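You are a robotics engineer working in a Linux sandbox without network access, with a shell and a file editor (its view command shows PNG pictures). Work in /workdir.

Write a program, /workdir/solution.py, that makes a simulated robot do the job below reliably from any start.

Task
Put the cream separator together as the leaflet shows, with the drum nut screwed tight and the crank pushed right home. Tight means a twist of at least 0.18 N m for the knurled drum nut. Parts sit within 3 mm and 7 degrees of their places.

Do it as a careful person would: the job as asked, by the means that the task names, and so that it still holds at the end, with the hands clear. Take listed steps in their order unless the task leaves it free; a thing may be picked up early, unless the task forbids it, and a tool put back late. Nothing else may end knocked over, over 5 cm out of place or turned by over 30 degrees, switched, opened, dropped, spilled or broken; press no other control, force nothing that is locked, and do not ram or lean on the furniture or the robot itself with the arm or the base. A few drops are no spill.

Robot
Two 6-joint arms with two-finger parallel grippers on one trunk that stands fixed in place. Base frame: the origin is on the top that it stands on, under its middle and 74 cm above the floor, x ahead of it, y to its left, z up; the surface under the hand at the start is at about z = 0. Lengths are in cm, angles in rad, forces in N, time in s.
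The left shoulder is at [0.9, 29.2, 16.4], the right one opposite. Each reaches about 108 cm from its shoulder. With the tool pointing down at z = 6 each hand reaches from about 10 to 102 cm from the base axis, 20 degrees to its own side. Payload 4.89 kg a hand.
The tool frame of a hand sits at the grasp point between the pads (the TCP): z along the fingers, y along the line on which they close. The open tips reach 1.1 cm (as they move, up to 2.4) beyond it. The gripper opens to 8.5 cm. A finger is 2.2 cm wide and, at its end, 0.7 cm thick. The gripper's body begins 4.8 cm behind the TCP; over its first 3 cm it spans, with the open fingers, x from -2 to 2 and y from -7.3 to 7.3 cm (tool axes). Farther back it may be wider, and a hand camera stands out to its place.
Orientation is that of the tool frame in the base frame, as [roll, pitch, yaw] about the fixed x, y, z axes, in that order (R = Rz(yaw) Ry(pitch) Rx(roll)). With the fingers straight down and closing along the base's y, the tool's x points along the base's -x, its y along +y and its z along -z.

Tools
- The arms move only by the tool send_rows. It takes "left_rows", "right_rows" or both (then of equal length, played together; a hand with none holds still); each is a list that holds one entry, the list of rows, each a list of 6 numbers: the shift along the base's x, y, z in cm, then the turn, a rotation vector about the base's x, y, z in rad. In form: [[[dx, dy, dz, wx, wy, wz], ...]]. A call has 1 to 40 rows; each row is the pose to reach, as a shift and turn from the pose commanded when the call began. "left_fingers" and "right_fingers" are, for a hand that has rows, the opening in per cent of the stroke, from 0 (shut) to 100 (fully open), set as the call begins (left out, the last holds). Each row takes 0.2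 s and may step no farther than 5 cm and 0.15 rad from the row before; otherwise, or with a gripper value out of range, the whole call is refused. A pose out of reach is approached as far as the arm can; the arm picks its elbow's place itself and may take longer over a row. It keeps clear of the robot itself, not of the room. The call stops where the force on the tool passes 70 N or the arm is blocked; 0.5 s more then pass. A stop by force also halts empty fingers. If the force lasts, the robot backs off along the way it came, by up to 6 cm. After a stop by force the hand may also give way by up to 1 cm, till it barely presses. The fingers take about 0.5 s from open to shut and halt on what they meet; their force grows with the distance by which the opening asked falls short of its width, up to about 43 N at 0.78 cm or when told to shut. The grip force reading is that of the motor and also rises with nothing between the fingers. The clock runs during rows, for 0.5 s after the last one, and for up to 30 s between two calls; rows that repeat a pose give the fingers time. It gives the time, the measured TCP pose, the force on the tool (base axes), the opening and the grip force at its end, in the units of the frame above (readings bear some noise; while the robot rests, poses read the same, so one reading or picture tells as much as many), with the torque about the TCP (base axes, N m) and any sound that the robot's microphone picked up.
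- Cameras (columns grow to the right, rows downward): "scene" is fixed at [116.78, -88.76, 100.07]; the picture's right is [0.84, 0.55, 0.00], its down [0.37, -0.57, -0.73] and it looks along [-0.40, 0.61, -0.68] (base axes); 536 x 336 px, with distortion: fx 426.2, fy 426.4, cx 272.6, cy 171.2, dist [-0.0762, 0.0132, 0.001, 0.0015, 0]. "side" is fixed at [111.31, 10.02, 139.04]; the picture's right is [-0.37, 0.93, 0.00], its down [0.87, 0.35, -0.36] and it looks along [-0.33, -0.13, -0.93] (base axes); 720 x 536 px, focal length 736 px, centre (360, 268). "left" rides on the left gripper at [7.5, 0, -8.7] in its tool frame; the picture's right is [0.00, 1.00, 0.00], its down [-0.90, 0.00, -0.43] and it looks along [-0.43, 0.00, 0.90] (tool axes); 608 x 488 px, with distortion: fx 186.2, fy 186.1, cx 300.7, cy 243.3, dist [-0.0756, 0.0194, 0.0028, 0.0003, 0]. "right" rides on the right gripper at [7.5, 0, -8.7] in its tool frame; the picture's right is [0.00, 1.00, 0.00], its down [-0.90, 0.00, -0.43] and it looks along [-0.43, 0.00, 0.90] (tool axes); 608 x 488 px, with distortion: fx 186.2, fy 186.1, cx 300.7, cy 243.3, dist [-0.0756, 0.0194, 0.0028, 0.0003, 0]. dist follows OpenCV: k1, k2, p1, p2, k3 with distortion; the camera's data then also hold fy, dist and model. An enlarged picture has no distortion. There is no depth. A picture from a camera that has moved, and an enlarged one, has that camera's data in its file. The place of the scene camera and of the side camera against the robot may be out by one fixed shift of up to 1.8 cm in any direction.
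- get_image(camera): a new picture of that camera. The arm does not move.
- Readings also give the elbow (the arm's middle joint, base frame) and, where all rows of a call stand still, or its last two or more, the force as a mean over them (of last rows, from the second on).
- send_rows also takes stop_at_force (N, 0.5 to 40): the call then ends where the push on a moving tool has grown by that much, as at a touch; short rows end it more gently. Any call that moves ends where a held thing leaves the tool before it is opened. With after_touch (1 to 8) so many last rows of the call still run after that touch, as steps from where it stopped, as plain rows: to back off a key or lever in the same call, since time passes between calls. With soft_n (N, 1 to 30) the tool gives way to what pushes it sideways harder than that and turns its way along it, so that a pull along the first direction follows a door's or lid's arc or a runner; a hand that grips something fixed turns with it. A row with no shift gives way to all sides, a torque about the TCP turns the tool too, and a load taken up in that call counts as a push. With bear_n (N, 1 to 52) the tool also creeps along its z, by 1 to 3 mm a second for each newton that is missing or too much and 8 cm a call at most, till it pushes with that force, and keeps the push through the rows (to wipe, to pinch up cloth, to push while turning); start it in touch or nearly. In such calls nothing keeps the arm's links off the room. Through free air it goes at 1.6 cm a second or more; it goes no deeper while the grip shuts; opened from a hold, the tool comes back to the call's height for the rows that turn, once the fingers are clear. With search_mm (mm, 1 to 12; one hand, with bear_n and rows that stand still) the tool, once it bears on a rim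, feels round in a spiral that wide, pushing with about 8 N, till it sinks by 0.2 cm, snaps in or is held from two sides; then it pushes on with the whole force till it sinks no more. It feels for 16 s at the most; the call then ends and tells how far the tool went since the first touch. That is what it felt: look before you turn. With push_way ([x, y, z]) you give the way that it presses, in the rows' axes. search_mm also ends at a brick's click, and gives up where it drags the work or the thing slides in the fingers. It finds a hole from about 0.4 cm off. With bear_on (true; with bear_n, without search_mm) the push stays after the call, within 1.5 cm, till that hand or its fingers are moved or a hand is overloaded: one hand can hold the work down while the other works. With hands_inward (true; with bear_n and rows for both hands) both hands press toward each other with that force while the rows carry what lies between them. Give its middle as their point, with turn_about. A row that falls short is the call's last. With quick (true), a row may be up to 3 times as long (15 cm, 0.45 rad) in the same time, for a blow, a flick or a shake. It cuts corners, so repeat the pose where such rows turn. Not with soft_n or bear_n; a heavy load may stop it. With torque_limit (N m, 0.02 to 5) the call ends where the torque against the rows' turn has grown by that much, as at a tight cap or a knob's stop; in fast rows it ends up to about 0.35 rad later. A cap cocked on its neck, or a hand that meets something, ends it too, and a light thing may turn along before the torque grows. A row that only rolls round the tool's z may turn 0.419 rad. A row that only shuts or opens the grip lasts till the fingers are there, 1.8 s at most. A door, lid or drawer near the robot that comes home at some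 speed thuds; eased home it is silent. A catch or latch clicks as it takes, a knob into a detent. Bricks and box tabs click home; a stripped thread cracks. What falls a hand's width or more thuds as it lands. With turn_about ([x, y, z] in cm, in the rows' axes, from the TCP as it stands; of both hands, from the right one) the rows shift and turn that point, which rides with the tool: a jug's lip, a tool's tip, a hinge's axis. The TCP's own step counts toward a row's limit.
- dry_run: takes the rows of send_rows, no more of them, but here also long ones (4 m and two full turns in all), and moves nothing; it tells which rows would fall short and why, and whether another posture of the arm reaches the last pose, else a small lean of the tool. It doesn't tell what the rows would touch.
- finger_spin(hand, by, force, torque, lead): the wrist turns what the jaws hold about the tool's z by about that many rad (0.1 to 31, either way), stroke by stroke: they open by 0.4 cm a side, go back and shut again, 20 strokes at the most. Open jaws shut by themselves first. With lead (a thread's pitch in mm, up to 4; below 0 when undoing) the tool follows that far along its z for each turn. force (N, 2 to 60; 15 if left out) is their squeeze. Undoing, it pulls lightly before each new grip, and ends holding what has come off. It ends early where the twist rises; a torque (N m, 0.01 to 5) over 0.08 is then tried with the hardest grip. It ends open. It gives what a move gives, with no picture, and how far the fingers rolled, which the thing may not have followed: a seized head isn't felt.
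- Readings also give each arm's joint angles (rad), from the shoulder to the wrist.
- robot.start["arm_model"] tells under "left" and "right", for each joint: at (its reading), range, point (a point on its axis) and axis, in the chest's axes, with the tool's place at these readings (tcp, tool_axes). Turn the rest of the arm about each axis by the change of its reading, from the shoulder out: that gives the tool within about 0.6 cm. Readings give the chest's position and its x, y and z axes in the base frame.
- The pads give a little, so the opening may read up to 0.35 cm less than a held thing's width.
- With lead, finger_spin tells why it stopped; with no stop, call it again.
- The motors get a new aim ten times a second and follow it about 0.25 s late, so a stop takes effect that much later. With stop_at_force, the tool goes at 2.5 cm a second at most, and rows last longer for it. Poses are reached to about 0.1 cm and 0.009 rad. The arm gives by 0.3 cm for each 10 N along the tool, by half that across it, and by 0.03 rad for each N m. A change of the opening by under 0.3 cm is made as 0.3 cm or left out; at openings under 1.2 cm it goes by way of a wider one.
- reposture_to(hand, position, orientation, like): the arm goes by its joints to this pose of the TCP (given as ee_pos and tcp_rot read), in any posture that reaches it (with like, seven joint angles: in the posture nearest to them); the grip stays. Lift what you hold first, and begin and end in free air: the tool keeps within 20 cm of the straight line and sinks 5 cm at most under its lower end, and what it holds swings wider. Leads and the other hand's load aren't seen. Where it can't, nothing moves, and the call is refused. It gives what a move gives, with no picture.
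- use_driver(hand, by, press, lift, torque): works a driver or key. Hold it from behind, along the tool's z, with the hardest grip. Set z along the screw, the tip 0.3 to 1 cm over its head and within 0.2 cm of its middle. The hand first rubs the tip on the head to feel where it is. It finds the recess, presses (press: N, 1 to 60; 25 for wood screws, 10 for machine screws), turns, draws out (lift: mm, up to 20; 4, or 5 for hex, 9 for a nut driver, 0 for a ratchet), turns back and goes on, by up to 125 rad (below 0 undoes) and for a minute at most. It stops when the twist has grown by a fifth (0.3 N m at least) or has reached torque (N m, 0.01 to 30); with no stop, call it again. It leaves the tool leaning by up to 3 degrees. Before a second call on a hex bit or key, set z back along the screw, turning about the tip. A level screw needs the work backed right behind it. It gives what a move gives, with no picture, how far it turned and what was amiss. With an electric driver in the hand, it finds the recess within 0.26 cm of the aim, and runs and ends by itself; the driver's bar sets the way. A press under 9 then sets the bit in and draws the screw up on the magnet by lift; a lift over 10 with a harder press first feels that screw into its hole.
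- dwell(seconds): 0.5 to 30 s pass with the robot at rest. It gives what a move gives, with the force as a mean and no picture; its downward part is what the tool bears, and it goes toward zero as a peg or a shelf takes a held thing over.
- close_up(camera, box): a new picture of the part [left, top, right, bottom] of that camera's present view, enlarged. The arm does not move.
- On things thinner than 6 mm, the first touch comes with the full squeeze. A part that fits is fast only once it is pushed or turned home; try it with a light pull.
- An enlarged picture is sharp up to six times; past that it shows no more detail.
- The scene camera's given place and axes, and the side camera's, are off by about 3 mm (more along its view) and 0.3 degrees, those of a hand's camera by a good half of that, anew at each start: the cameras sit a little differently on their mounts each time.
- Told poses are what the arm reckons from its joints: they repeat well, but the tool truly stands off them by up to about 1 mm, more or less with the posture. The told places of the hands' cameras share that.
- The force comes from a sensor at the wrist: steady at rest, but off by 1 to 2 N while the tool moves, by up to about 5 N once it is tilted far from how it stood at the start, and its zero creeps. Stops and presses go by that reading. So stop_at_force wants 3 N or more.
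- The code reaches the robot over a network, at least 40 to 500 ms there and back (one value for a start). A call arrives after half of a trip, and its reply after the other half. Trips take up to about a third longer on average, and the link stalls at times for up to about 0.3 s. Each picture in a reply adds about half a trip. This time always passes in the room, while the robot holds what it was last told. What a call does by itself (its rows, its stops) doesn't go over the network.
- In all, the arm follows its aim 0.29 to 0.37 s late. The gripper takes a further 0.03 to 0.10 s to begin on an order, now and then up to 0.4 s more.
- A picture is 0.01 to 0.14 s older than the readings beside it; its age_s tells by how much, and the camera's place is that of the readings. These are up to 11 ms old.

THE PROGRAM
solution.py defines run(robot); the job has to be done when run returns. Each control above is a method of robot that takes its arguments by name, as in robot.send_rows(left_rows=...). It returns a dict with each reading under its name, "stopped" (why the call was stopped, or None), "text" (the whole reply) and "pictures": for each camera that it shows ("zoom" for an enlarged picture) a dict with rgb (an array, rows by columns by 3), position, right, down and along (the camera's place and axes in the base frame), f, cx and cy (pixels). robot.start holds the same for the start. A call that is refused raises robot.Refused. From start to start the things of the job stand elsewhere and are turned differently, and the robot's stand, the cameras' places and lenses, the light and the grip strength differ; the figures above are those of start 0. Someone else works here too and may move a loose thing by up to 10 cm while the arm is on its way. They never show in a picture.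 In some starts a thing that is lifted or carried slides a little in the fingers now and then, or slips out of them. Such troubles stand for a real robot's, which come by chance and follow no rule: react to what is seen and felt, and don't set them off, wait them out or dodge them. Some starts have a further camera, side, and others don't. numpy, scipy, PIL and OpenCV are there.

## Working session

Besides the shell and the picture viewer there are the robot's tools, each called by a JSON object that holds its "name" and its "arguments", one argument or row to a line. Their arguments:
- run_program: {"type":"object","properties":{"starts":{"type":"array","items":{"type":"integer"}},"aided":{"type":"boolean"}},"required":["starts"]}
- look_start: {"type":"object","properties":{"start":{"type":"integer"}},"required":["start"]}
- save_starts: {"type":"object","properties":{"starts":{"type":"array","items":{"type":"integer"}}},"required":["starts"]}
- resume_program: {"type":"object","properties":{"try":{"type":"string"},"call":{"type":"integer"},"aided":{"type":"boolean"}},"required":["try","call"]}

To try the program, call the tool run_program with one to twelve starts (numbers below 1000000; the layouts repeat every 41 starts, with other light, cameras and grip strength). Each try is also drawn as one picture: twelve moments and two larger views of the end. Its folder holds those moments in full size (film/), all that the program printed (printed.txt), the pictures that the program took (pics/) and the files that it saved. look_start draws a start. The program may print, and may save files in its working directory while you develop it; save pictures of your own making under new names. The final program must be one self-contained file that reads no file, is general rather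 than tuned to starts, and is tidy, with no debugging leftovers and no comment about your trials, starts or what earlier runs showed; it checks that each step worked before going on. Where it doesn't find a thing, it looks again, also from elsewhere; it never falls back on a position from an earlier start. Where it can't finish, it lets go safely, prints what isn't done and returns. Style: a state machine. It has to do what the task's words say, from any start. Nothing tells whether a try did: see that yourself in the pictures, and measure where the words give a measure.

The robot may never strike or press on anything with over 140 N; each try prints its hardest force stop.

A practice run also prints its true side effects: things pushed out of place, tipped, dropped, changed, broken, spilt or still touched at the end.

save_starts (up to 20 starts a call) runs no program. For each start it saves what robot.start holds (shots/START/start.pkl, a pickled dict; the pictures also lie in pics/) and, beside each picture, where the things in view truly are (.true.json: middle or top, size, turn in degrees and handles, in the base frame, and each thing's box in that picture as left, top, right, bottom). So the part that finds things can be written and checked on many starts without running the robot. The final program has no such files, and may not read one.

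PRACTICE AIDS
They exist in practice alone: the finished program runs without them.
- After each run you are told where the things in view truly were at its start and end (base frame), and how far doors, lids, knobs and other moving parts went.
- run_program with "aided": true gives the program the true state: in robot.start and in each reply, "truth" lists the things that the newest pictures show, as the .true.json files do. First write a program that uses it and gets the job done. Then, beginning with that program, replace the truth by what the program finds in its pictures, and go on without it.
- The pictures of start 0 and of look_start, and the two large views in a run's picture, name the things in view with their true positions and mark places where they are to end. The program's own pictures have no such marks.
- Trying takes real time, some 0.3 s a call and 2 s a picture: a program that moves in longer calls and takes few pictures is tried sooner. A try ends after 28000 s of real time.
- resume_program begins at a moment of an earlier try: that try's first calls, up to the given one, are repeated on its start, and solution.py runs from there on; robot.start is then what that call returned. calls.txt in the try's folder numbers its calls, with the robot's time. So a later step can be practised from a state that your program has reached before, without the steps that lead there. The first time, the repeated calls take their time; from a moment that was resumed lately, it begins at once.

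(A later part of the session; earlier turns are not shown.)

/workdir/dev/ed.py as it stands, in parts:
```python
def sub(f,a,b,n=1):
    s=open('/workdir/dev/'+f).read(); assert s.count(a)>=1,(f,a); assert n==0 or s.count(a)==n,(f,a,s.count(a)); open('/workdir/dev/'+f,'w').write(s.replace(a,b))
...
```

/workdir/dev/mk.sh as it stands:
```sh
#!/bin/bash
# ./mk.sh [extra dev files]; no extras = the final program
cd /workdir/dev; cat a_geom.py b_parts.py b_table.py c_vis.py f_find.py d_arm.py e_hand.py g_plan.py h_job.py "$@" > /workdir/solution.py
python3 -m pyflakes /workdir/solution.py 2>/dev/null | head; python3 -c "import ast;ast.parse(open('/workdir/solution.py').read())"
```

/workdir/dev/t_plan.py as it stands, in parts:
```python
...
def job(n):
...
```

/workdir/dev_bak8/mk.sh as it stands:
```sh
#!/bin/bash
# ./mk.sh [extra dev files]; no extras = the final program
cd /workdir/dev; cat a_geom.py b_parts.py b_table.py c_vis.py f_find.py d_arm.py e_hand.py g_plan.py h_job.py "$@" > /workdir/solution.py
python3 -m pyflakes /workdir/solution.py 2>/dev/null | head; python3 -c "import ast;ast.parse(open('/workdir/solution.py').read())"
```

```bash
cd /workdir/dev; cat e25.py
```

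```text
from ed import *
# arm: margin of the joints' ranges
sub('d_arm.py','''    def solve(self, goal, seed=None):
        """Joint angles for a pose of the tool, with the elbow up, or None."""''','''    def solve(self, goal, seed=None, margin=0.06):
        """Joint angles for a pose of the tool, with the elbow up and this far inside their ranges, or None."""''')
sub('d_arm.py','(joints > self.low + 0.06).all() and (joints < self.high - 0.06).all()','(joints > self.low + margin).all() and (joints < self.high - margin).all()')
# routes
sub('g_plan.py','''    Where no straight way across is clear, it goes round.
''','''    Where no straight way across is clear, it goes round. An arm that starts with too little room has to gain some.
''')
sub('g_plan.py','''    allowed = max(space.arm_room(end)[1] for end in (hand.joints, joints)) + 0.5
''','''    allowed, cramped = max(space.arm_room(end)[1] for end in (hand.joints, joints)) + 0.5, space.arm_room(hand.joints)[0] - 0.2
''')
sub('g_plan.py','''    if hand.held:
        body = np.vstack([body, hand.hold(hand.held.shape.points[::3])])

    def corners(pose, seed):
        for rise in (0, 2, 4.5, 8, 12, 17, 23, 30):
            corner = pose.shifted(Z * rise)
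            seed = arm.solve(corner, seed)
            if seed is None or (rise and space.arm_room(seed)[0] < 0):
                return
            if space.room(corner(body)) > 0.5:
                yield rise, corner, seed
''','''    palm = body[body[:, 2] < -4.5]
    if hand.held:
        body = np.vstack([body, hand.hold(hand.held.shape.points[::3])])

    def corners(pose, seed):
        arm_room, palm_room, clear = min(space.arm_room(seed)[0] - 0.2, 0), min(space.room(pose(palm)) - 0.3, 1), False
        for rise in np.arange(21) * 1.5:
            corner = pose.shifted(Z * rise)
            seed, room = arm.solve(corner, seed, -0.01) if rise else seed, space.room(corner(body))
            if seed is None or space.arm_room(seed)[0] < arm_room or space.room(corner(palm)) < palm_room or room < 0.3 * clear - 0.1 * (not clear) * np.inf:
                return
            clear |= room > 0.5
            if room > 0.5 and rise in (0, 1.5, 3, 4.5, 7.5, 12, 16.5, 22.5, 30):
                yield rise, corner, seed
''')
sub('g_plan.py','''            if seed is None or space.arm_room(seed)[0] < arm_room or space.room(corner(palm)) < palm_room or room < 0.3 * clear - 0.1 * (not clear) * np.inf:
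''','''            if seed is None or space.arm_room(seed)[0] < arm_room or space.room(corner(palm)) < palm_room or (clear and room < 0.4):
''')
sub('g_plan.py','''            if space.room(poses[i](body)) < min(0.4 + 0.3 * from_ends, 2) or room < 0.3 or brush > allowed:
''','''            needed = min(cramped + 0.1 * np.linalg.norm(poses[i].p - hand.pose.p), 0.3)
            if space.room(poses[i](body)) < min(0.4 + 0.3 * from_ends, 2) or room < needed or brush > allowed:
''')
sub('g_plan.py','''    pairs = sorted(itertools.product(corners(hand.pose, hand.joints), corners(goal, joints)), key=lambda pair: pair[0][0] + pair[1][0])
''','''    starts = list(corners(hand.pose, hand.joints)) or [(0, hand.pose, hand.joints)]
    pairs = sorted(itertools.product(starts, corners(goal, joints)), key=lambda pair: pair[0][0] + pair[1][0])
''')
# the push on the crank
sub('g_plan.py','''point - Z * (0.9 if aside else 0.65) - tool(tips)''','''point - Z * 1.1 - tool(tips)''')
sub('g_plan.py','''    """How to push with the side of the shut fingers, just under a point, against the level direction way, from back away."""''',
'''    """How to push on the crank's hub at a point with the side of the shut fingers, against way, from back away.

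    The tips reach down past the hub, so that they can't wedge in its hole.
    """''')
sub('h_job.py','''                free = hand.pose.shifted(way * 0.3)
                hand.move(free, free.shifted(way * 0.2 + Z * 2.5), free.shifted(way * 2.5 + Z * 2.5), step=0.4)
''','''                hand.move(hand.pose.shifted(way * 0.45), step=0.4)
                above = hand.pose.shifted(way * 0.2 + Z * 2.9)
                if hand.move(above, step=0.4, stop_at_force=5.0):
                    hand.fingers(1.5)
                hand.move(above, above.shifted(way * 2.3), step=1.0)
''')
sub('g_plan.py','posture = space.posture(tool, [way * back, way * 0.5 + 3 * Z])','posture = space.posture(tool, [way * back, way * 0.6 + 3 * Z])')
# measure
sub('h_job.py','''            flat = Pose(fit.pose.p + views[0].rays(views[0].project(fit.pose.p)) * (rest - fit.pose.p[2])
                        / views[0].rays(views[0].project(fit.pose.p))[2], swing(fit.pose.axis, Z) @ fit.pose.R)
            level_fit = fit_shape(thing.shape, flat, views, (0.2, 0.2, 0.02, 0, 0, spin), others)
            if level_fit.support > max(fit.support - 0.07, SEEN):
''','''            pivot = fit.pose(Z * 7 * (thing.part is stopper))  # of the stopper, little but the handle shows
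            flat, ray = fit.pose.turned(swing(fit.pose.axis, Z), pivot), pivot - views[0].eye
            flat = flat.shifted(ray * (rest - flat.p[2]) / ray[2])
            level_fit = fit_shape(thing.shape, flat, views, (0.2, 0.2, 0.02, 0, 0, spin), others)
            if level_fit.support > max(fit.support - (0.2 if thing.part is stopper else 0.07), SEEN):
''')
sub('h_job.py','if joints is not None and self.travel(aside, joints=joints):','if joints is not None and abs(joints[5] - hand.joints[5]) < 2 and self.travel(aside, joints=joints):')
# the covers are aimed at the stand's axis
sub('h_job.py','''        """Fits the machine's pose to pictures in which others may hide it. Tells whether they leave no need to seek it."""
        fit = fit_shape(self.machine.shape, self.machine.pose, views, (0.25, 0.25, 0.03, 0, 0, 0.01), others)
        if fit.support > SEEN * 0.7:
''','''        """Fits the machine's pose to pictures in which others may hide it. Tells whether they leave no need to seek it.

        The loose parts at its top have play; so that this doesn't add up, a small shift of theirs doesn't count.
        """
        fit = fit_shape(self.machine.shape, self.machine.pose, views, (0.25, 0.25, 0.03, 0, 0, 0.01), others)
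        play = 0.45 * bool(self.todo and self.step.seat.p[2] > SHAFT_TOP)
        if fit.support > SEEN * 0.7 and np.linalg.norm(fit.pose.p - self.machine.pose.p) > play:
''')
sub('h_job.py','''        step, machine = self.step, self.machine
        free = np.r_[0.08 + 0.15 * step.way, 0.03, 0.03, 0.05 * bool(step.part.period)]
''','''        step, machine = self.step, copy.copy(self.machine)
        if step.seat.p[2] > SHAFT_TOP:
            machine.pose = fit_shape(machine.shape, machine.pose, views, (0.08, 0.08, 0.05, 0, 0, 0),
                                     [(step.part.shape, machine.pose @ step.seat)]).pose
        free = np.r_[0.08 + 0.15 * step.way, 0.03, 0.03, 0.05 * bool(step.part.period)]
''')
# the band grip shuts by stages
sub('h_job.py','''        if reached:
            hand.fingers(plan.grip.ask)
        if not reached or not self.holds():''','''        if reached:
            for opening in np.linspace(plan.grip.open, plan.grip.ask, plan.grip.stages + 1)[1:]:
                hand.fingers(opening)
        if not reached or not self.holds():''')
sub('b_table.py','''they are open, ask the opening that is asked to hold the part. The hand comes and goes along its fingers, unless
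    the grip is plumb. Fingers that stand out under the part let it go short of its place, by drop.''',
'''they are open, ask the opening that is asked to hold the part; tips that ride up a cone shut in several stages.
    The hand comes and goes along its fingers, unless the grip is plumb. Fingers that stand out under the part let it
    go short of its place, by drop.''')
sub('b_table.py','frame=Pose(), plumb=False, drop=0.0):','frame=Pose(), plumb=False, drop=0.0, stages=1):')
sub('b_table.py','self.open, self.ask, self.cost, self.drop = min(width + 2 * gap, 8.5), ask, cost, drop','self.open, self.ask, self.stages, self.cost, self.drop = min(width + 2 * gap, 8.5), ask, stages, cost, drop')
sub('b_table.py','[(0, 0.4)], ask=2.2, cost=1), BY_RIM])','[(0, 0.4)], ask=2.2, stages=4, cost=1), BY_RIM])')
# the drum lands on its spindle
sub('b_table.py','Step(drum, Z * 5.8, 1.8, 0.9, sweep=2.0)','Step(drum, Z * 5.8, 1.9, 1.1, sweep=2.0)')
sub('h_job.py','0.3 < self.short() < 1.2:','0.3 < self.short() < 1.6:')
# a stopper can't stick through the machine
sub('f_find.py','''    if twin or thing.sunk(known, 1.0) > 0.6 or''','''    stem = thing.pose(np.outer(np.arange(0.6, 7, 0.05), Z))
    pierces = thing.part is stopper and any(other.shape.distance(other.pose, stem).min() < 0 for other in known if other.part is stand)
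    if twin or pierces or thing.sunk(known, 1.0) > 0.6 or''')
# steps may be taken up again
sub('h_job.py','''        self.done = 0  # steps of the leaflet
        self.stages = []  # the machine's shape before each of them
        self.tries, self.searches, self.misses, self.pours = 0, 0, 0, 0
''','''        self.todo = list(STEPS)
        self.tries, self.searches, self.misses, self.pours, self.reviews = 0, 0, 0, 0, 0
''')
sub('h_job.py','return STEPS[self.done]\n','return self.todo[0]\n')
sub('h_job.py','wanted = [step.part for step in STEPS[self.done:]]','wanted = [step.part for step in self.todo]')
sub('h_job.py','''        self.stages.append(self.machine.shape)
        self.machine.shape = self.machine.shape.joined(self.step.part.shape, self.step.seat)
        self.done, self.tries, self.misses, self.shunned, self.dragged = self.done + 1, 0, 0, [], []
        self.stand_sought = False
        return State.CHOOSE if self.done < len(STEPS) else State.REVIEW
''','''        self.machine.shape = self.machine.shape.joined(self.step.part.shape, self.step.seat)
        self.todo.pop(0)
        self.tries, self.misses, self.shunned, self.dragged, self.stand_sought = 0, 0, [], [], False
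        return State.CHOOSE if self.todo else State.REVIEW

    def reopen(self, part):
        """Makes the step of a part that was put on the present one again."""
        self.todo.insert(0, next(step for step in STEPS if step.part is part))
        self.machine.shape = STAND
        for step in STEPS:
            if step not in self.todo:
                self.machine.shape = self.machine.shape.joined(step.part.shape, step.seat)
''')
sub('h_job.py','''        self.done, self.pours, self.machine.shape = self.done - 1, self.pours + 1, self.stages.pop()
''','''        self.reopen(chamber)
        self.pours += 1
''')
sub('h_job.py','''        """Looks from three sides whether the parts that still show have kept their places."""
        views = self.look_round(self.machine.points, self.machine.top + 6)
        self.follow_machine(views)
''','''        """Looks from three sides whether the parts that still show have kept their places, and sees to those on the outside."""
        views = self.look_round(self.machine.points, self.machine.top + 6)
        self.follow_machine(views)
        self.shifted, self.reviews = [], self.reviews + 1
''')
sub('h_job.py','''> 0.3 or turned > 0.12):
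                self.shifted.append(part.name)
        return State.FINISH
''','''> 0.3 or turned > 0.11):
                self.shifted.append(part)
        if self.reviews < 4 and self.shifted and self.shifted[0] in (stopper, crank):
            self.reopen(self.shifted.pop(0))
            return State.INSPECT
        return State.FINISH
''')
sub('h_job.py','left = self.shifted + [step.part.name for step in STEPS[self.done:]]','left = [part.name for part in self.shifted + [step.part for step in self.todo]]')
# dev tools
sub('z_dev.py',"STEPS[self.done].part.name if self.done<len(STEPS) else ''","self.step.part.name if self.todo else ''")
sub('z_dev.py',"done=DEV['job'].done","done=len(STEPS)-len(DEV['job'].todo)")
sub('t_plan.py',"[0]); J.done+=1","[0]); J.todo.pop(0)")
sub('t_plan.py',"while J.done<len(STEPS):","while J.todo:")
sub('t_k49.py',"job.done=done","job.todo=list(STEPS[done:])")
```

```bash
cd /workdir/dev; cat ed.py; sed -i 's/J.done+=1/J.todo.pop(0)/; s/while J.done<len(STEPS):/while J.todo:/' t_plan.py; sed -i 's/job.done=done/job.todo=list(STEPS[done:])/' t_k49.py; grep -n "done" t_plan.py t_k49.py z_dev.py h_job.py | head -20; nproc; free -g
```

```text
def sub(f,a,b,n=1):
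    s=open('/workdir/dev/'+f).read(); assert s.count(a)>=1,(f,a); assert n==0 or s.count(a)==n,(f,a,s.count(a)); open('/workdir/dev/'+f,'w').write(s.replace(a,b))
def between(f,a,b,new):
    s=open('/workdir/dev/'+f).read(); i=s.index(a); j=s.index(b,i+1); open('/workdir/dev/'+f,'w').write(s[:i]+new+s[j:])
t_k49.py:2:def setup(run,n,done):
t_k49.py:4:    for s in STEPS[:done]: job.machine.shape=job.machine.shape.joined(s.part.shape,s.seat)
t_k49.py:5:    job.loose=[t for t in job.loose if t.part in [s.part for s in STEPS[done:]]]; job.todo=list(STEPS[done:])
z_dev.py:81:    pickle.dump(dict(part=part.name,sights=[[raw_view(v) for v in s] for s in sights],area=area,known=raw_things(known),done=len(STEPS)-len(DEV['job'].todo),truth=DEV['truth']),open('loc%02d.pkl'%n,'wb'))
h_job.py:803:        """Lets go of what is held, takes the hands away and tells what isn't done."""
2
               total        used        free      shared  buff/cache   available
Mem:               3           0           3           0           0           3
Swap:              0           0           0
```

```bash
cd /workdir/dev; cat h_job.py
```

```text
# --------------------------------------------------------------- the job

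State = enum.Enum("State", "SURVEY CHOOSE APPROACH TIP DRAG GRIP CARRY SET_DOWN AIM INSERT TIGHTEN SLIDE_ON RELEASE "
                           "PUSH_HOME CHECK INSPECT HUNT SEARCH FIND_STAND FOLLOW_LEAFLET STEP_BACK POUR REVIEW FINISH END")

SIDES = {"left": 1, "right": -1}
AREAS = {"left": np.array([(16, -3), (82, 58)]), "right": np.array([(16, -60), (82, 3)])}
SEEN = 0.33  # the share of a part's edges that a close look must confirm
TRIES = 24  # for each step
TIGHT = 0.22  # N m
THREAD = 1.5  # mm a turn
FIXTURE_ROUNDS = ((0.25, np.arange(-7.5, 8, 1.5)), (0.2, np.arange(-40, 41, 2)))
TIPPED = 0.15  # rad, of the seal on its pedestal


def raised(ring):
    """The level pose that a seal takes as its highest point is pinched, once it is tipped on its pedestal."""
    high = level(heading(-ring.axis)) * (ring.tilt > TIPPED)
    return upright(np.r_[(ring.p - 0.1 * high)[:2], 2.4], heading(high))


class Job:
    """The state machine. Each state is a method that gives the next state."""

    def __init__(self, robot):
        self.link = Link(robot)
        self.hands = [Hand(self.link, side) for side in ("right", "left")]
        self.hand, self.onlooker = self.hands[0], Onlooker(self.link)
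        self.fixtures, self.loose = [], []
        self.machine = None  # the stand with what has been put on it
        self.bench = None  # two corners (x, y) of what is known to be bench
        self.todo = list(STEPS)
        self.tries, self.searches, self.misses, self.pours, self.reviews = 0, 0, 0, 0, 0
        self.shunned, self.dragged = [], []  # poses of the tool that failed, and directions in which the part was dragged
        self.target, self.plan = None, None
        self.spot = None  # where the part was last known to be
        self.stand_sought = False  # in this try
        self.brushed = False  # whether an upper arm may have pushed the leaflet aside since it was last seen
        self.tight = False
        self.shifted = []  # parts that have left their places again

    def run(self):
        state = State.SURVEY
        while state is not State.END:
            try:
                state = getattr(self, state.name.lower())()
            except self.link.robot.Refused as refusal:
                print("The robot refused a call:", refusal)
                state = State.END if state is State.FINISH else State.FINISH

    # ---- helpers

    @property
    def step(self):
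        return self.todo[0]

    @property
    def way(self):
        """The direction from which the present part comes to its place."""
        return self.machine.pose.R @ self.step.way

    @property
    def drop(self):
        """How far short of its place the held part is let go."""
        return self.step.drop + self.plan.grip.drop

    @property
    def known(self):
        return [thing for thing in [*self.fixtures, self.machine, *self.loose] if thing]

    def space(self, hand=None, without=None):
        """The room round a hand, with one thing left out."""
        hand = hand or self.hand
        other = self.hands[hand is self.hands[0]]
        return Space(hand, other.arm, other.joints if hand is self.hand else other.arm.solve(self.parking(other)),
                     [thing for thing in self.known if thing is not without])

    def travel(self, goal, opening=None, joints=None):
        """Takes the working hand to a pose by a clear way. Tells whether it got there."""
        hand, space = self.hand, self.space()
        legs = plan_route(space, goal, opening, joints)
        if legs is None:
            return False
        hand.move(*legs, step=3.0 if hand.held else 4.5, opening=opening)
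        self.brushed |= space.arm_room(hand.joints)[1] > 0.8
        return np.linalg.norm(hand.pose.p - goal.p) < 1 and np.linalg.norm(rotvec_of(goal.R @ hand.pose.R.T)) < 0.1

    def parking(self, hand):
        return pointing_down((29, 29 * SIDES[hand.side], 60))

    def use(self, hand):
        """Parks the working hand, if it is another, and works with this one from now on."""
        if hand is not self.hand:
            self.travel(self.parking(self.hand))
            if self.machine:
                self.machine.pose = self.machine.pose.shifted(hand.bias - self.hand.bias)
            self.hand = hand

    def overlook(self, shift=(0, 0)):
        """Pictures of the working hand's half of the bench, from two places."""
        hand, side, sights = self.hand, SIDES[self.hand.side], []
        for x, y, middle in ((57, 32, 30), (53, 9, 13)):
            places = [pointing_down((x + shift[0] - back, (y + shift[1] - back) * side, 42)) for back in (0, 3, 6, 9)]
            postures = [self.space().posture(place, []) or (None, np.inf) for place in places]
            if self.travel(places[np.argmin([max(cost, 0.3) for _, cost in postures])], 8.5):
                sights.append([hand.look([[x + a, middle * side + y + b, 0] for a in (-15.5, 15.5) for b in (-18, 18)], 0)
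                               for x in (33.5, 64) for y in (-17.5, 17.5)])
        return sights

    def look_round(self, points, height):
        """Pictures of these points from three sides, with the hand as little over this height as there is room for."""
        middle, views = (points.min(axis=0) + points.max(axis=0)) / 2 * [1, 1, 0], []
        if not self.hand.held:
            self.use(min(self.hands, key=lambda hand: abs(np.linalg.norm(middle - hand.arm.points[0]) - 50) - 25 * (hand is self.hand)))
        hand, space = self.hand, self.space()
        body = np.vstack([gripper(8.5).points[::7], *([hand.hold(hand.held.shape.hull)] if hand.held else [])])
        inward = unit((hand.arm.points[0] - middle) * [1, 1, 0])
        for side in np.array([-2, 0, 2]) * np.sign(-wrap(hand.pose.yaw - np.pi) + 1e-6):
            for back, rise, more in itertools.product((0, 8, -8, 16), (0, 4, 9, 15), (0, -0.5, 0.5)):
                place = pointing_down(middle + back * inward + Z * (height + rise), side + more)
                posture = space.room(place(body)) > 1.5 and space.posture(place, [])
                if posture and self.travel(place, None if hand.held else 8.5, posture[0]):
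                    views.append(hand.look(points))
                    break
        return views

    def find_leaflet(self, shift=(0, 0)):
        """Looks down on the leaflet's easel, which stands close to both upper arms."""
        if self.travel(pointing_down((33 + shift[0], (8 + shift[1]) * SIDES[self.hand.side], 52)), 8.5):
            view = TopView([self.hand.look([(x, y, 0) for x in (0, 45) for y in (-32, 48)], 0)])
            return find([leaflet], [([view], np.array([(18, -20), (48, 30)]))], (), FIXTURE_ROUNDS)
        return []

    def onlook(self, point, *others):
        """What the scene camera shows round a point near the machine. others are shapes and poses that may hide it."""
        return self.onlooker.look(point, self.machine, [blind for hand in self.hands for blind in hand.blinds], others)

    def calibrate_camera(self, hand):
        """Looks at the bare stand from all round to learn how a hand's camera sits. Gives its pose, if it shows."""
        self.use(hand)
        views = []
        for height, yaw in ((27, -2), (15, -2), (15, 0), (27, 0), (27, 2), (15, 2)):
            if self.travel(pointing_down(self.machine.pose.p + Z * height, yaw), 8.5):
                views.append(hand.look(self.machine.points, 0.5))
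        self.machine.pose, hand.correction = calibrate(STAND, self.machine.pose, views)
        return fit_shape(STAND, self.machine.pose, views, np.zeros(6)).support > SEEN * 0.7 and self.machine.pose

    def missing(self):
        """The parts that are still to be put on and whose places aren't known."""
        wanted = [step.part for step in self.todo]
        for thing in self.loose:
            if thing.part in wanted:
                wanted.remove(thing.part)
        return wanted

    def retry(self, why, state=State.CHOOSE):
        """Begins the step anew with empty fingers."""
        print(f"{self.step.part.name}: {why}")
        self.hand.held, self.tries, self.stand_sought = None, self.tries + 1, False
        return state if self.tries < TRIES else State.FINISH

    def mislaid(self, why, spot):
        """Begins the step anew with a look round the spot where the part was; from near its place it may have slid home."""
        self.spot = spot
        near = np.linalg.norm((spot - self.machine.pose(self.step.seat.p))[:2]) < 6
        return self.retry(why, State.INSPECT if near else State.HUNT)

    def holds(self):
        """Whether the fingers still stand as wide as the part."""
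        hand, grip = self.hand, self.plan.grip
        if hand.slipped:
            hand.slipped = False
            hand.fingers(grip.ask)
        return abs(hand.opening - grip.width) < 0.3

    def lost(self, in_the_air=True):
        """What to do when the fingers no longer hold the part as they took it."""
        hand = self.hand
        if in_the_air and hand.opening > self.plan.grip.ask + 0.15:
            return State.SET_DOWN
        spot = hand.load(self.step.part.shape.middle)
        self.let_go(4)
        return self.mislaid("it has left the fingers", spot)

    def follow_machine(self, views, *others):
        """Fits the machine's pose to pictures in which others may hide it. Tells whether they leave no need to seek it.

        The loose parts at its top have play; so that this doesn't add up, a small shift of theirs doesn't count.
        """
        fit = fit_shape(self.machine.shape, self.machine.pose, views, (0.25, 0.25, 0.03, 0, 0, 0.01), others)
        play = 0.45 * bool(self.todo and self.step.seat.p[2] > SHAFT_TOP)
        if fit.support > SEEN * 0.7 and np.linalg.norm(fit.pose.p - self.machine.pose.p) > play:
            self.machine.pose = self.machine.pose.toward(fit.pose, min(fit.count / 150, 1) ** 2)
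        return fit.support > SEEN * 0.7 or fit.count < 60 or self.stand_sought

    def engaged(self, thing):
        """Whether a thing has got hold of its place on the machine, or is just about to."""
        step, pose = self.step, self.machine.pose.inv() @ thing.pose
        out = (pose.p - step.seat.p) @ step.way
        return (out < step.mouth - 0.1 and np.linalg.norm(pose.p - step.seat.p - out * step.way) < 0.5
                and pose.tilt < 0.25 and (not thing.part.period or abs(wrap(pose.yaw - step.seat.yaw)) < 0.3))

    def handling(self, thing):
        """A search for the ways to bring this thing to its place; the working hand's space comes first in it."""
        spaces = [self.space(hand, thing) for hand in sorted(self.hands, key=lambda hand: hand is not self.hand)]
        return Handling(spaces, self.step, self.machine.pose, thing.pose.R, free_spots(spaces[0], thing, self.bench))

    def best_grasp(self, thing, hands=1, grips=None):
        """The best way to take a thing with the working hand, or with either of two; its cost is that of the whole way."""
        sunk = thing.sunk(self.fixtures, 0.2)
        thing.pose = thing.pose.shifted(Z * sunk * (0 < sunk < 0.45))
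        search, grips = self.handling(thing), grips or thing.part.grips
        if self.on_pedestal(thing):
            thing, grips = Thing(seal, raised(thing.pose)), RAISED_WALL if thing.pose.tilt > TIPPED else grips
        for rank, space in enumerate(search.spaces[:hands]):
            search.take(space, thing, grips, 0.5 * rank, shunned=self.shunned)
        plan = search.solve()
        if plan:
            plan.cost = search.cost
        return plan

    def best_set_down(self):
        """Where to put the held thing down so that the next grasp gets further; else, where to put it down at all."""
        hand, grip = self.hand, self.plan.grip
        search, shape = self.handling(Thing(self.step.part, hand.load)), self.step.part.shape
        search.put(search.spaces[0], grip, hand.hold)
        poses = [resting(shape, turn(Z * yaw) @ DOWN @ hand.hold.R, 1.0) for yaw in np.arange(8) * FULL / 8]
        poses = [pose.shifted(spot - pose(shape.middle) * [1, 1, 0]) for pose in poses for spot, _ in search.spots]
        return search.solve() or search.aside or plan_release(search.spaces[0], grip, hand.hold, poses, 3 * Z, hand.joints)

    def on_pedestal(self, thing):
        return thing.part is seal and any(fixture.part is pedestal and np.linalg.norm(thing.middle - fixture.middle) < 1.6
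                                          for fixture in self.fixtures)

    def measure(self, thing):
        """Looks closely at a thing under the hand and notes its pose. Tells whether it is there."""
        hand, space = self.hand, self.space(without=thing)
        others = beside(thing, self.known)
        views, spin = [hand.look(thing.points, 1.2)], 0.1 * bool(thing.part.period)
        fit = fit_anew(thing.shape, thing.pose, views, (0.5, 0.5, 0.1, 0.1, 0.1, spin), others, thing.pose.R)
        if fit.count < 60:
            fit = Fit(thing.pose)
        elif fit.support < SEEN * 0.7:
            return False
        levels = [*space.floor(fit.pose(thing.shape.hull)), 1.7 if thing.part in (seal, disc, brass_cone) else 0.0]
        rest = min(levels, key=lambda height: abs(height - fit.pose.p[2]))
        if max(fit.pose.tilt, thing.pose.tilt * self.on_pedestal(thing)) < 0.2 and abs(rest - fit.pose.p[2]) < 0.4:
            pivot = fit.pose(Z * 7 * (thing.part is stopper))  # of the stopper, little but the handle shows
            flat, ray = fit.pose.turned(swing(fit.pose.axis, Z), pivot), pivot - views[0].eye
            flat = flat.shifted(ray * (rest - flat.p[2]) / ray[2])
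            level_fit = fit_shape(thing.shape, flat, views, (0.2, 0.2, 0.02, 0, 0, spin), others)
            if level_fit.support > max(fit.support - (0.2 if thing.part is stopper else 0.07), SEEN):
                thing.pose = level_fit.pose
                return True
        for yaw in (1.2, -1.2, 0.6, -0.6):
            aside = hand.pose.turned(turn(Z * yaw), thing.middle)
            joints = hand.arm.solve(aside, hand.joints)
            if joints is not None and abs(joints[5] - hand.joints[5]) < 2 and self.travel(aside, joints=joints):
                views.append(hand.look(fit.pose(thing.shape.hull), 1.0))
                break
        fit = max((fit_anew(thing.shape, pose, views, (0.4, 0.4, 0.4, 0.1, 0.1, spin), others, pose.R)
                   for pose in (fit.pose, Pose(fit.pose.p, thing.pose.R))), key=lambda fit: fit.support)
        thing.pose = fit.pose
        return fit.support > SEEN

    def recheck(self, sights):
        """Follows the known loose things that have been shifted a little, and forgets those that are gone."""
        for thing in list(self.loose):
            views = [view for view in itertools.chain(*sights) if view.shows(view.project(thing.pose(thing.shape.hull))).all()]
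            fit = fit_shape(thing.shape, thing.pose, views, (0.03, 0.03, 0.03, 0.01, 0.01, 0.01), beside(thing, self.known), (0.07,))
< truncated lines 273-550 >
...d(hand.pose.p - goal.p - way * ((hand.pose.p - goal.p) @ way)), way, force=6.0)
            elif step.seat.p[2] > SHAFT_TOP:  # feeling round drags the loose parts under it aside
                hand.move(hand.pose.shifted(0.7 * (goal.p - hand.pose.p) * [1, 1, 0]), step=0.3)
        if not self.holds():
            return self.lost(in_the_air=False)
        if self.short() > 0.3:
            hand.move(hand.pose.shifted(way * (step.travel - self.drop - self.short())), step=1.5)
            if not self.holds():
                return self.lost(in_the_air=False)
            self.misses += 1
            print(f"{step.part.name}: it doesn't go on")
            return State.AIM if self.misses < 3 else State.SET_DOWN
        if step.press:
            hand.bear(-way, step.press)
        return {nut: State.TIGHTEN, crank: State.SLIDE_ON}.get(step.part, State.RELEASE)

    def slide_on(self):
        """Slides the crank on as far as leaves room to open the fingers, so that it doesn't sag off its shaft."""
        hand, way, space, load = self.hand, self.way, self.space(), self.plan.tool @ self.hand.hold
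        for more in (1.1, 0.8, 0.4, 0):
            plan = plan_release(space, self.plan.grip, hand.hold, [load.shifted(-way * more)], way * 0.5, hand.joints)
            if plan and plan.cost < self.plan.cost + 1:
                break
        hand.move(hand.pose.shifted(-way * (self.short() + more)), step=0.3, stop_at_force=6.0)
        return State.RELEASE

    def turn_onto_spindle(self):
        """Turns the drum bottom under a light push till its square socket drops onto the spindle."""
        hand = self.hand
        for _ in range(6):
            start = hand.pose
            hand.play([start.turned(turn(-Z * 0.04 * (i + 1))) for i in range(8)], bear_n=5, torque_limit=0.1)
            if self.short() < 0.65 or not self.holds():
                break
        hand.move(hand.pose.turned(turn(Z * 0.05)))
        hand.bear(-Z, 8)

    def resists(self):
        """Turns the nut on slowly, in the hardest grip. Tells whether it resists as a tight one does."""
        hand = self.hand
        hand.move(hand.pose.turned(turn(Z * max(hand.joints[5] + 1 - hand.arm.high[5], 0))))
        hand.fingers(0.0)
        stopped = hand.play([hand.pose.turned(turn(-Z * 0.02 * (i + 1))) for i in range(40)], torque_limit=TIGHT)
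        return "torque" in (stopped or "")

    def tighten(self):
        """Starts the nut on its thread, takes it at its full depth, and spins it down till it is tight.

        A nut that lies the wrong way up slides down its thread and never gets tight.
        """
        hand, start, thing = self.hand, self.hand.pose, self.hand.held
        hand.play([start.turned(turn(-Z * 0.14 * (i + 1))) for i in range(27)], bear_n=5, torque_limit=0.15)
        thing.pose = hand.load
        high = max(thing.pose.p[2] - self.machine.pose(self.step.seat.p)[2], 0)
        above = hand.pose(Z * tip_reach(hand.opening))[2] - thing.pose.p[2] - 0.25
        if above > 0.1:
            hand.fingers(self.plan.grip.open)
            hand.move(hand.pose.shifted(-Z * above), step=0.5)
        for _ in range(int(high * 10 / THREAD * FULL / 14 + 1.8)):
            reply = self.link.call("finger_spin", hand=hand.side, by=14, force=25, torque=TIGHT + 0.08, lead=THREAD)
            self.tight = "torque asked" in reply["text"] or self.resists()
            if self.tight:
                break
        self.let_go(3)
        if self.tight:
            return State.CHECK
        self.tries += 5
        if high > 0.25:
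            return self.retry("it doesn't get tight", State.INSPECT)
        thing.pose = thing.pose.turned(turn(X * np.pi), thing.middle)
        self.loose.append(thing)
        return self.retry("it lies the wrong way up")

    def release(self):
        """Lets go of the part. The fingers rise over the machine's top, or come out from under the crank's hub."""
        hand, out = self.hand, self.plan.grip.way_out(self.hand.pose)
        if self.step.part is crank:
            self.let_go(4, 2 * unit(out * [1, 1, 0]) * (out[2] < 0.72))
            return State.PUSH_HOME
        top = max(self.machine.top, Thing(self.step.part, hand.load).top)
        self.let_go(max(5, (top + 1 - hand.pose(Z * tip_reach(0.0))[2]) * (out[2] > 0.9)))
        return State.CHECK

    def push_home(self):
        """Pushes the crank onto its shaft with the shut fingers, and takes them off upward, so that it doesn't follow."""
        way, seat, back = self.way, self.machine.pose @ self.step.seat, self.step.mouth + 0.6
        plans = filter(None, [plan_push(self.space(hand), seat(X * 2.4), way, back) for hand in self.hands])
        plan = min(plans, key=lambda plan: plan.cost + 1.5 * (plan.hand is not self.hand), default=None)
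        if plan:
            self.loose.append(Thing(crank, seat.shifted(way * self.step.drop)))
            self.use(plan.hand)
            arrived = self.travel(plan.tool.shifted(way * back), 0.0, plan.joints)
            self.loose.pop()
            if arrived:
                hand = self.hand
                hand.creep(plan.tool.shifted(-way * 0.4), way, (0.8, 1.6))
                hand.bear(-way, 10, rows=15)
                hand.move(hand.pose.shifted(way * 0.45), step=0.4)
                above = hand.pose.shifted(way * 0.2 + Z * 2.9)
                if hand.move(above, step=0.4, stop_at_force=5.0):
                    hand.fingers(1.5)
                hand.move(above, above.shifted(way * 2.3), step=1.0)
        return State.CHECK

    def sits(self, views):
        """Whether the pictures show the part in its place, rather than short of it, or what it would hide there."""
        step, machine = self.step, copy.copy(self.machine)
        if step.seat.p[2] > SHAFT_TOP:
            machine.pose = fit_shape(machine.shape, machine.pose, views, (0.08, 0.08, 0.05, 0, 0, 0),
                                     [(step.part.shape, machine.pose @ step.seat)]).pose
        free = np.r_[0.08 + 0.15 * step.way, 0.03, 0.03, 0.05 * bool(step.part.period)]
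        seat, others = machine.pose @ step.seat, [(machine.shape, machine.pose)]
        fits = [fit_shape(step.part.shape, seat.shifted(self.way * out), views, free, others, frame=machine.pose.R)
                for out in (0, 0.5, 1.0)]
        fit = max(fits, key=lambda fit: fit.support + 0.02 * (fit is fits[0]))
        bare, covered = (fit_shape(machine.shape, machine.pose, views, np.zeros(6), others, (0.06,))
                         for others in ([], [(step.part.shape, fit.pose)]))
        hidden = (bare.support * bare.count - covered.support * covered.count) / max(bare.count - covered.count, 30)
        return (fit.support > max(SEEN * 0.8, hidden) and np.linalg.norm(fit.pose.p - seat.p) < 0.28
                and np.linalg.norm(rotvec_of(fit.pose.R @ seat.R.T)) < 0.1 and (self.tight or step.part is not nut))

    def next_step(self):
        self.machine.shape = self.machine.shape.joined(self.step.part.shape, self.step.seat)
        self.todo.pop(0)
        self.tries, self.misses, self.shunned, self.dragged, self.stand_sought = 0, 0, [], [], False
        return State.CHOOSE if self.todo else State.REVIEW

    def reopen(self, part):
        """Makes the step of a part that was put on the present one again."""
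        self.todo.insert(0, next(step for step in STEPS if step.part is part))
        self.machine.shape = STAND
        for step in STEPS:
            if step not in self.todo:
                self.machine.shape = self.machine.shape.joined(step.part.shape, step.seat)

    def check(self):
        """Looks whether the part that was just let go sits in its place."""
        shape, seat = self.step.part.shape, self.machine.pose @ self.step.seat
        views = [self.hand.look(seat(shape.hull), 2.5 if self.step.part is crank else 1.2)]
        found = self.follow_machine(views, (shape, seat))
        return self.next_step() if found and self.sits(views + self.onlook(seat.p, (shape, seat))) else State.INSPECT

    def inspect(self):
        """Looks from several sides whether the part is on the machine, in its place or on its way there."""
        step, machine = self.step, self.machine
        seat = machine.pose @ step.seat
        outline = np.vstack([seat.shifted(self.way * out)(step.part.shape.hull) for out in (0, step.travel)])
        views = self.look_round(outline, max(machine.top, outline[:, 2].max()) + 5)
        if not self.follow_machine(views, (step.part.shape, seat)):
            return State.FIND_STAND
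        seat = machine.pose @ step.seat
        views += self.onlook(seat.p, (step.part.shape, seat))
        if self.sits(views):
            return self.next_step()
        things = [settle(Thing(step.part, seat.shifted(self.way * out)), views, self.known, WIDE[1:])
                  for out in np.arange(0.3, step.travel, 0.6)]
        thing = max(things, key=lambda thing: thing.support * ((thing.pose.p - seat.p) @ self.way > -0.2))
        if thing.support > SEEN * 1.3 and (thing.pose.p - seat.p) @ self.way > -0.2:
            self.loose.append(thing)
            return self.retry("it doesn't sit in its place")
        self.spot = seat.p
        return self.retry("it isn't in its place", State.HUNT if step.part in self.missing() else State.CHOOSE)

    def hunt(self):
        """Looks round the spot where the part was last known to be, for it and for what it may have knocked aside."""
        part, area = self.step.part, self.spot[:2] + 13 * AROUND
        under = np.vstack([thing.points for thing in self.known if thing.part is not leaflet])
        top = under[np.linalg.norm(under[:, :2] - self.spot[:2], axis=1) < 13, 2].max(initial=0)
        corners = np.array([(x, y, z) for x in area[:, 0] for y in area[:, 1] for z in (0, 0.5 * top)])
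        sights = [[view] for view in self.look_round(corners, max(top + 12, 26))]
        before = self.missing()
        self.recheck(sights)
        for other in [part] + [other for other in set(self.missing()) if self.missing().count(other) > before.count(other)]:
            self.gather(other, sights, area)
        return State.CHOOSE

    def search(self):
        """Looks over the whole bench for the part, each time from other places."""
        shift = ((0, 0), (-7, -6), (6, 5), (7, -7), (-6, 6))[self.searches % 5]
        self.searches += 1
        for hand in sorted(self.hands, key=lambda hand: hand is not self.hand):
            self.use(hand)
            sights = self.overlook(shift)
            self.recheck(sights)
            if self.gather(self.step.part, sights, AREAS[hand.side]):
                return State.CHOOSE
        self.tries += 4
        return self.retry("not found", State.INSPECT)

    def find_stand(self):
        """Looks for the machine round its old place, where it doesn't show."""
        machine, area = self.machine, self.machine.pose.p[:2] + 12 * AROUND
        corners = np.array([(x, y, 0) for x in area[:, 0] for y in area[:, 1]])
        views = self.look_round(corners, machine.top + 16)
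        tops = [TopView([view], machine.top / 2, area + 12 * AROUND) for view in views]
        axes = [turn(Z * yaw) @ machine.pose.R for yaw in np.arange(-0.7, 0.71, 0.07)]
        poses = scan(Part("machine", machine.shape, period=FULL), tops, area, axes, (0.0,)) if views else []
        fits = [fit_shape(machine.shape, pose, views, (0.4, 0.4, 0.02, 0, 0, 0.05), blurs=WIDE) for pose in [machine.pose, *poses]]
        machine.pose = max(fits, key=lambda fit: fit.support).pose
        self.stand_sought = True
        return State.INSPECT if not self.hand.held else State.CARRY if self.holds() else self.lost()

    def follow_leaflet(self):
        """Looks where the leaflet stands now."""
        for thing, found in zip([thing for thing in self.fixtures if thing.part is leaflet], self.find_leaflet()):
            if np.linalg.norm(found.middle - thing.middle) < 8:
                thing.pose = found.pose
        self.brushed = False
        return State.CHOOSE

    def step_back(self):
        """Takes the chamber off again, where the float lies in it so that no finger fits beside it."""
        self.loose.remove(self.target)
        self.reopen(chamber)
        self.pours += 1
        self.target = Thing(chamber, self.machine.pose @ self.step.seat)
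        self.loose.append(self.target)
        self.plan = self.best_grasp(self.target, 2, [TO_POUR])
        if self.plan is None:
            return State.CHOOSE
        self.use(self.plan.hand)
        return State.GRIP

    def pour(self):
        """Rolls the held chamber over, low over a free spot, and back again."""
        hand, space = self.hand, self.space()
        plan = plan_pour(space, hand.hold, free_spots(space, Thing(chamber, hand.load), self.bench))
        if plan and self.travel(plan.tool, joints=plan.joints):
            rolls = [plan.tool @ Pose(R=turn(Z * angle)) for angle in np.linspace(0, -np.copysign(2.8, plan.joints[5]), 13)]
            hand.move(rolls[1:])
            self.link.call("dwell", seconds=1.0)
            hand.move([pose.shifted(Z * 4) for pose in rolls[::-1]])
        return State.CARRY if self.holds() else self.lost()

    def review(self):
        """Looks from three sides whether the parts that still show have kept their places, and sees to those on the outside."""
        views = self.look_round(self.machine.points, self.machine.top + 6)
        self.follow_machine(views)
        self.shifted, self.reviews = [], self.reviews + 1
        placed = {step.part: (step.part.shape, self.machine.pose @ step.seat) for step in STEPS}
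        placed[stand] = STAND, self.machine.pose
        for part in (steel_spout, cream_spout, tank, stopper, crank):
            (shape, seat), others = placed[part], [placed[other] for other in placed if other is not part]
            fit = fit_shape(shape, seat, views, (0.05, 0.05, 0.05, 0.01, 0.01, 0.05 * bool(part.period)), others)
            turned = np.linalg.norm(rotvec_of(fit.pose.R @ seat.R.T))
            if fit.count > 60 and (fit.support < SEEN * 0.6 or np.linalg.norm(fit.pose.p - seat.p) > 0.3 or turned > 0.11):
                self.shifted.append(part)
        if self.reviews < 4 and self.shifted and self.shifted[0] in (stopper, crank):
            self.reopen(self.shifted.pop(0))
            return State.INSPECT
        return State.FINISH

    def finish(self):
        """Lets go of what is held, takes the hands away and tells what isn't done."""
        hand = self.hand
        if hand.held:
            lowest = hand.load(hand.held.shape.hull)[:, 2].min()
            hand.creep(hand.pose.shifted(-Z * lowest), Z, force=3.0)
            self.let_go(6)
        self.travel(self.parking(hand))
        left = [part.name for part in self.shifted + [step.part for step in self.todo]]
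        print("Not in place: " + ", ".join(left) if left else "The separator is put together.")
        return State.END


def run(robot):
    Job(robot).run()
```

```bash
cd /workdir/dev; ./mk.sh z_dev.py; cat t_plan.py | head -50; (time K=19 timeout 500 python3 t_plan.py 31 0 12 25) 2>&1 | tail -20
```

```text
# offline planning test on surveyed layouts
import os; os.environ['OMP_NUM_THREADS']='1'; os.environ['OPENBLAS_NUM_THREADS']='1'
import sys; sys.path.insert(0,'/workdir/dev')
from ut import *
globals().update(G:=lib('a_geom.py','b_parts.py','b_table.py','c_vis.py','f_find.py','d_arm.py','e_hand.py','g_plan.py','h_job.py'))
import pickle,time
PARTS=list(dict.fromkeys(s.part for s in STEPS))
from multiprocessing import Pool
class Fake:
    class Refused(Exception): pass
    def __init__(s,n): s.start=pickle.load(open(f'/workdir/shots/{n%41}/start.pkl','rb'))
def put(h,P,j=None):
    j=h.arm.solve(P,j); L=h.link.last=dict(h.link.last)
    L[h.side+'_ee_pos']=P.p; L[h.side+'_tcp_rot']=Rotation.from_matrix(P.R).as_euler('xyz'); L[h.side+'_joint angles']=np.insert(j,2,0)
def make(n,f=None):
    J=Job(Fake(n)); PB={p.name:p for p in PARTS+FIXTURES+[stand]}
    th=[Thing(PB[nm],Pose(p,R),s) for nm,p,R,s in pickle.load(open(f or f'/workdir/surveys/{n}_found.pkl','rb'))]
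    J.fixtures=[t for t in th if t.part in FIXTURES]; J.machine=[t for t in th if t.part is stand][0]; J.loose=[t for t in th if t.part in PARTS]
    for t in J.fixtures+[J.machine]: t.pose.p[2]=0
    if not f: J.fixtures+=[Thing(pedestal,t.pose) for t in J.fixtures if t.part is tray]
    u=np.vstack([t.points[:,:2] for t in th if t.part is not tub]); J.bench=np.array([u.min(0)-[0,4],u.max(0)+[0,4]])
    for h in J.hands: put(h,J.parking(h))
    if not f:
        P={t.part:t for t in J.fixtures}; P[mat].pose.p[0]=P[tray].pose.p[0]+12.5; J.fixtures.append(Thing(tub,P[mat].pose.shifted([-24,23,0])))
        if n in (7,13): P[leaflet].pose.p[1]={7:6.9,13:8.4}[n]
    sp=J.space()
    for t in J.loose:
        lv=min((0,.8,1.7),key=lambda z:abs(z-t.pose.p[2]))
        if t.pose.tilt<.07: t.pose=Pose([*t.pose.p[:2],lv],swing(t.pose.axis,Z)@t.pose.R)
        else: t.pose=t.pose.shifted(-Z*sp.headroom(t.points))
    def travel(goal,opening=None,joints=None):
        legs=plan_route(J.space(),goal,opening,joints)
        if legs is None: J.log.append('NOROUTE'); 
        put(J.hand,goal,joints); return True
    J.travel=travel; J.log=[]
    return J
def job(n):
    J=make(n); out=[]; T0=time.time()
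    for s in STEPS[:int(os.environ.get('K',0))]:
        J.machine.shape=J.machine.shape.joined(s.part.shape,s.seat); J.loose.remove([t for t in J.loose if t.part is s.part][0]); J.todo.pop(0)
    while J.todo:
        t0=time.time(); J.log=[]; st=J.choose(); name=J.step.part.name[:7]
        if st is State.APPROACH:
            h,p,t=J.hand,J.plan,J.target; J.stand_off(p,t,3.5); J.loose.remove(t)
            h.held,h.hold=t,p.hold; put(h,p.tool.shifted(Z*2.5),p.joints); h.link.last[h.side+'_gripper_width']=p.grip.width
            st=J.carry(); q=J.plan
            s='%s:%s%.1f/%.0f'%(name,h.side[0],p.cost,np.degrees(lean_of(p.tool)))+('>%.0f'%np.degrees(lean_of(q.tool)) if st is State.AIM else '>DOWN')
            if st is State.SET_DOWN:
                sp=J.space(); t.pose=h.load; q=J.best_set_down()
                if q:
           ~~~~~~~~~~~~~~^~~~~~~~~~~~~~~~~~~
TypeError: can't multiply sequence by non-int of type 'numpy.bool'
"""

The above exception was the direct cause of the following exception:

Traceback (most recent call last):
  File "/workdir/dev/t_plan.py", line 64, in <module>
    Pool(2).map(job,ns,1)
    ~~~~~~~~~~~^^^^^^^^^^
TypeError: can't multiply sequence by non-int of type 'numpy.bool'

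real	0m32.217s
user	0m57.007s
sys	0m0.268s
```

```bash
cd /workdir/dev; K=19 timeout 200 python3 -c "
import sys; sys.argv=['x']
exec(open('t_plan.py').read().split('if __name__')[0])
job(31)" 2>&1 | tail -20
```

```text
Traceback (most recent call last):
  File "<string>", line 4, in <module>
    job(31)
    ~~~^^^^
  File "<string>", line 44, in job
  File "/workdir/dev/_all.py", line 2003, in stand_off
    return self.travel(plan.tool.shifted(out * (min(inside, 3.5) + distance)), plan.grip.open, plan.joints)
           ~~~~~~~~~~~^^^^^^^^^^^^^^^^^^^^^^^^^^^^^^^^^^^^^^^^^^^^^^^^^^^^^^^^^^^^^^^^^^^^^^^^^^^^^^^^^^^^^
  File "<string>", line 32, in travel
  File "/workdir/dev/_all.py", line 1705, in plan_route
    return [stops[0][1]] * (stops[0][0] > 0) + paths + [goal] * (stops[-1][0] > 0)
           ~~~~~~~~~~~~~~^~~~~~~~~~~~~~~~~~~
TypeError: can't multiply sequence by non-int of type 'numpy.bool'
```

```bash
cd /workdir/dev; sed -n '/^def plan_route/,/^def /p' g_plan.py
```

```text
def plan_route(space, goal, opening, joints=None):
    """Legs that take the hand, and what it holds, up, across and down to goal by the lowest clear way; or None.

    Where no straight way across is clear, it goes round. An arm that starts with too little room has to gain some.
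    """
    hand, arm = space.hand, space.arm
    joints = arm.solve(goal, joints)
    if joints is None or space.arm_room(joints)[0] < 0.5:
        return None
    allowed, cramped = max(space.arm_room(end)[1] for end in (hand.joints, joints)) + 0.5, space.arm_room(hand.joints)[0] - 0.2
    body = np.vstack([gripper(width).points[::7] for width in {hand.opening, hand.opening if opening is None else opening}])
    palm = body[body[:, 2] < -4.5]
    if hand.held:
        body = np.vstack([body, hand.hold(hand.held.shape.points[::3])])

    def corners(pose, seed):
        arm_room, palm_room, clear = min(space.arm_room(seed)[0] - 0.2, 0), min(space.room(pose(palm)) - 0.3, 1), False
        for rise in np.arange(21) * 1.5:
            corner = pose.shifted(Z * rise)
            seed, room = arm.solve(corner, seed, -0.01) if rise else seed, space.room(corner(body))
            if seed is None or space.arm_room(seed)[0] < arm_room or space.room(corner(palm)) < palm_room or (clear and room < 0.4):
                return
            clear |= room > 0.5
            if room > 0.5 and rise in (0, 1.5, 3, 4.5, 7.5, 12, 16.5, 22.5, 30):
                yield rise, corner, seed

    def across(first, last):
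        (_, a, from_joints), (_, b, to_joints) = first, last
        count = int(max(np.linalg.norm(b.p - a.p) / 2, np.abs(to_joints - from_joints).max() / 0.15)) + 2
        between = np.linspace(from_joints, to_joints, count + 1)[1:-1]
        poses = [arm.chain(joints)[2] for joints in between]
        for i in sorted(range(len(poses)), key=lambda i: (i % 4, abs(i - count / 2))):
            from_ends = min(np.linalg.norm(poses[i].p - end.p) + 8 * np.linalg.norm(rotvec_of(poses[i].R @ end.R.T))
                            for end in (a, b))
            room, brush = space.arm_room(between[i])
            needed = min(cramped + 0.1 * np.linalg.norm(poses[i].p - hand.pose.p), 0.3)
            if space.room(poses[i](body)) < min(0.4 + 0.3 * from_ends, 2) or room < needed or brush > allowed:
                return None
        return [*poses, b]

    def detours(pairs):
        chance = np.random.default_rng(0)
        for spread in np.linspace(0.1, 0.6, 400 if pairs else 0):
            first, last = pairs[chance.integers(len(pairs))]
            via = first[2] + chance.uniform(0.2, 0.8) * (last[2] - first[2]) + chance.normal(0, spread, 6) * [1, 1, 1, 1, 0.5, 0.5]
            pose = arm.chain(via)[2]
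            if lean_of(pose) < STEEPEST and arm.solve(pose, via) is not None and space.room(pose(body)) > 2.5:
                yield first, (0, pose, via), last

    starts = list(corners(hand.pose, hand.joints)) or [(0, hand.pose, hand.joints)]
    pairs = sorted(itertools.product(starts, corners(goal, joints)), key=lambda pair: pair[0][0] + pair[1][0])
    for stops in itertools.chain(pairs, detours(pairs)):
        paths = list(itertools.takewhile(bool, itertools.starmap(across, zip(stops, stops[1:]))))
        if len(paths) == len(stops) - 1:
            return [stops[0][1]] * (stops[0][0] > 0) + paths + [goal] * (stops[-1][0] > 0)
    return None
```

```bash
cd /workdir/dev; python3 - <<'E'
from ed import *
sub('g_plan.py','for rise in np.arange(21) * 1.5:','for rise in [1.5 * i for i in range(21)]:')
E
(time K=19 timeout 500 python3 t_plan.py 31 0 12 25) 2>&1 | tail -20; ls /workdir/surveys | head -80 | tr '\n' ' '
```

```text
0 4s crank:r6.9/34>55(3s)
31 32s crank:r21.1/1>DOWN0/t90@45,-4 crank:r13.8/60>DOWN34/t73@45,-4 crank:l5.2/63>10(3s)
12 75s crank:r20.9/2>DOWN0/t90@34,-11 crank:r12.8/45>DOWN48/t73@43,-29 crank:r4.1/53>20(5s)
25 72s crank:r19.6/0>DOWN0/t90@36,-9 crank:r12.3/45>DOWN48/t73@43,-28 crank:r4.0/43>30(5s)

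real	1m45.022s
user	2m58.865s
sys	0m0.366s
0.jpg 0.pkl 0_found.pkl 10_f39.pkl 11_f39.pkl 12.jpg 12.pkl 12_found.pkl 13.jpg 13.pkl 13_found.pkl 14_f39.pkl 1_f39.pkl 20.jpg 20.pkl 20_found.pkl 21.jpg 21.pkl 21_found.pkl 25.jpg 25.pkl 25_found.pkl 28.jpg 28.pkl 28_found.pkl 2_f39.pkl 3.jpg 3.pkl 31.jpg 31.pkl 31_found.pkl 34.jpg 34.pkl 34_found.pkl 38.jpg 38.pkl 38_found.pkl 3_found.pkl 4_f39.pkl 5_f39.pkl 6_f39.pkl 7.jpg 7.pkl 7_found.pkl 8_f39.pkl 9_f39.pkl 
```

```bash
cd /workdir/dev; (time timeout 560 python3 t_plan.py 0 3 7 13 20 21) 2>&1 | tail -20
```

```text
0 49s seal:l4.3/45>45(6s) cone di:l2.0/0>0 cone di:l1.8/0>0 cone di:r2.0/0>0(5s) crank:r7.4/34>55(4s)
3 86s seal:r4.0/45>45(6s) cone di:r2.7/0>0(33s) cone di:r1.7/0>0 float:l1.8/0>0 crank:r12.3/3>DOWN0/t90@36,-13 crank:l4.8/35>55(4s)
7 100s seal:r4.1/45>45(5s) cone di:r2.0/0>0(3s) cone di:r1.7/0>0 cone di:r1.5/24>0 stopper:r5.0/47>45(6s) crank:r20.2/1>DOWN0/t90@46,-8 crank:r12.5/45>DOWN48/t73@46,-8 crank:l3.8/13>60(4s)
13 150s seal:l4.1/45>45(6s) cone di:l2.0/0>0(25s) cone di:l2.2/12>0(12s) cone di:r2.0/0>0(6s) steel s:l6.8/0>0(5s) tank:l2.5/30>30(5s) crank:r20.1/1>DOWN0/t90@35,-9 crank:r11.3/30>DOWN61/t73@43,-30 crank:r2.3/53>20(4s)
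20 115s drum bo:r21.4/18>DOWN18/t107@34,-32 drum bo:r0.6/0>0 seal:r4.2/45>45(6s) cone di:r2.0/17>0(9s) cone di:r1.7/0>0 stopper:l2.7/39>45(6s) crank:r21.6/15>DOWN15/t90@47,30 crank:l10.4/45>DOWN48/t73@47,30 crank:l2.1/23>50
21 130s drum bo:r21.0/18>DOWN18/t107@34,-46 drum bo:r0.6/0>0 seal:r4.2/45>45(5s) cone di:r2.0/0>0 cone di:r1.6/0>0 cone di:r1.1/12>0(5s) cone di:r2.7/2>15 float:r1.7/0>0 crank:r20.9/1>DOWN0/t90@45,-24 crank:r11.3/45>DOWN48/t73@48,19 crank:l3.0/23>50

real	6m6.431s
user	10m19.227s
sys	0m0.468s
```

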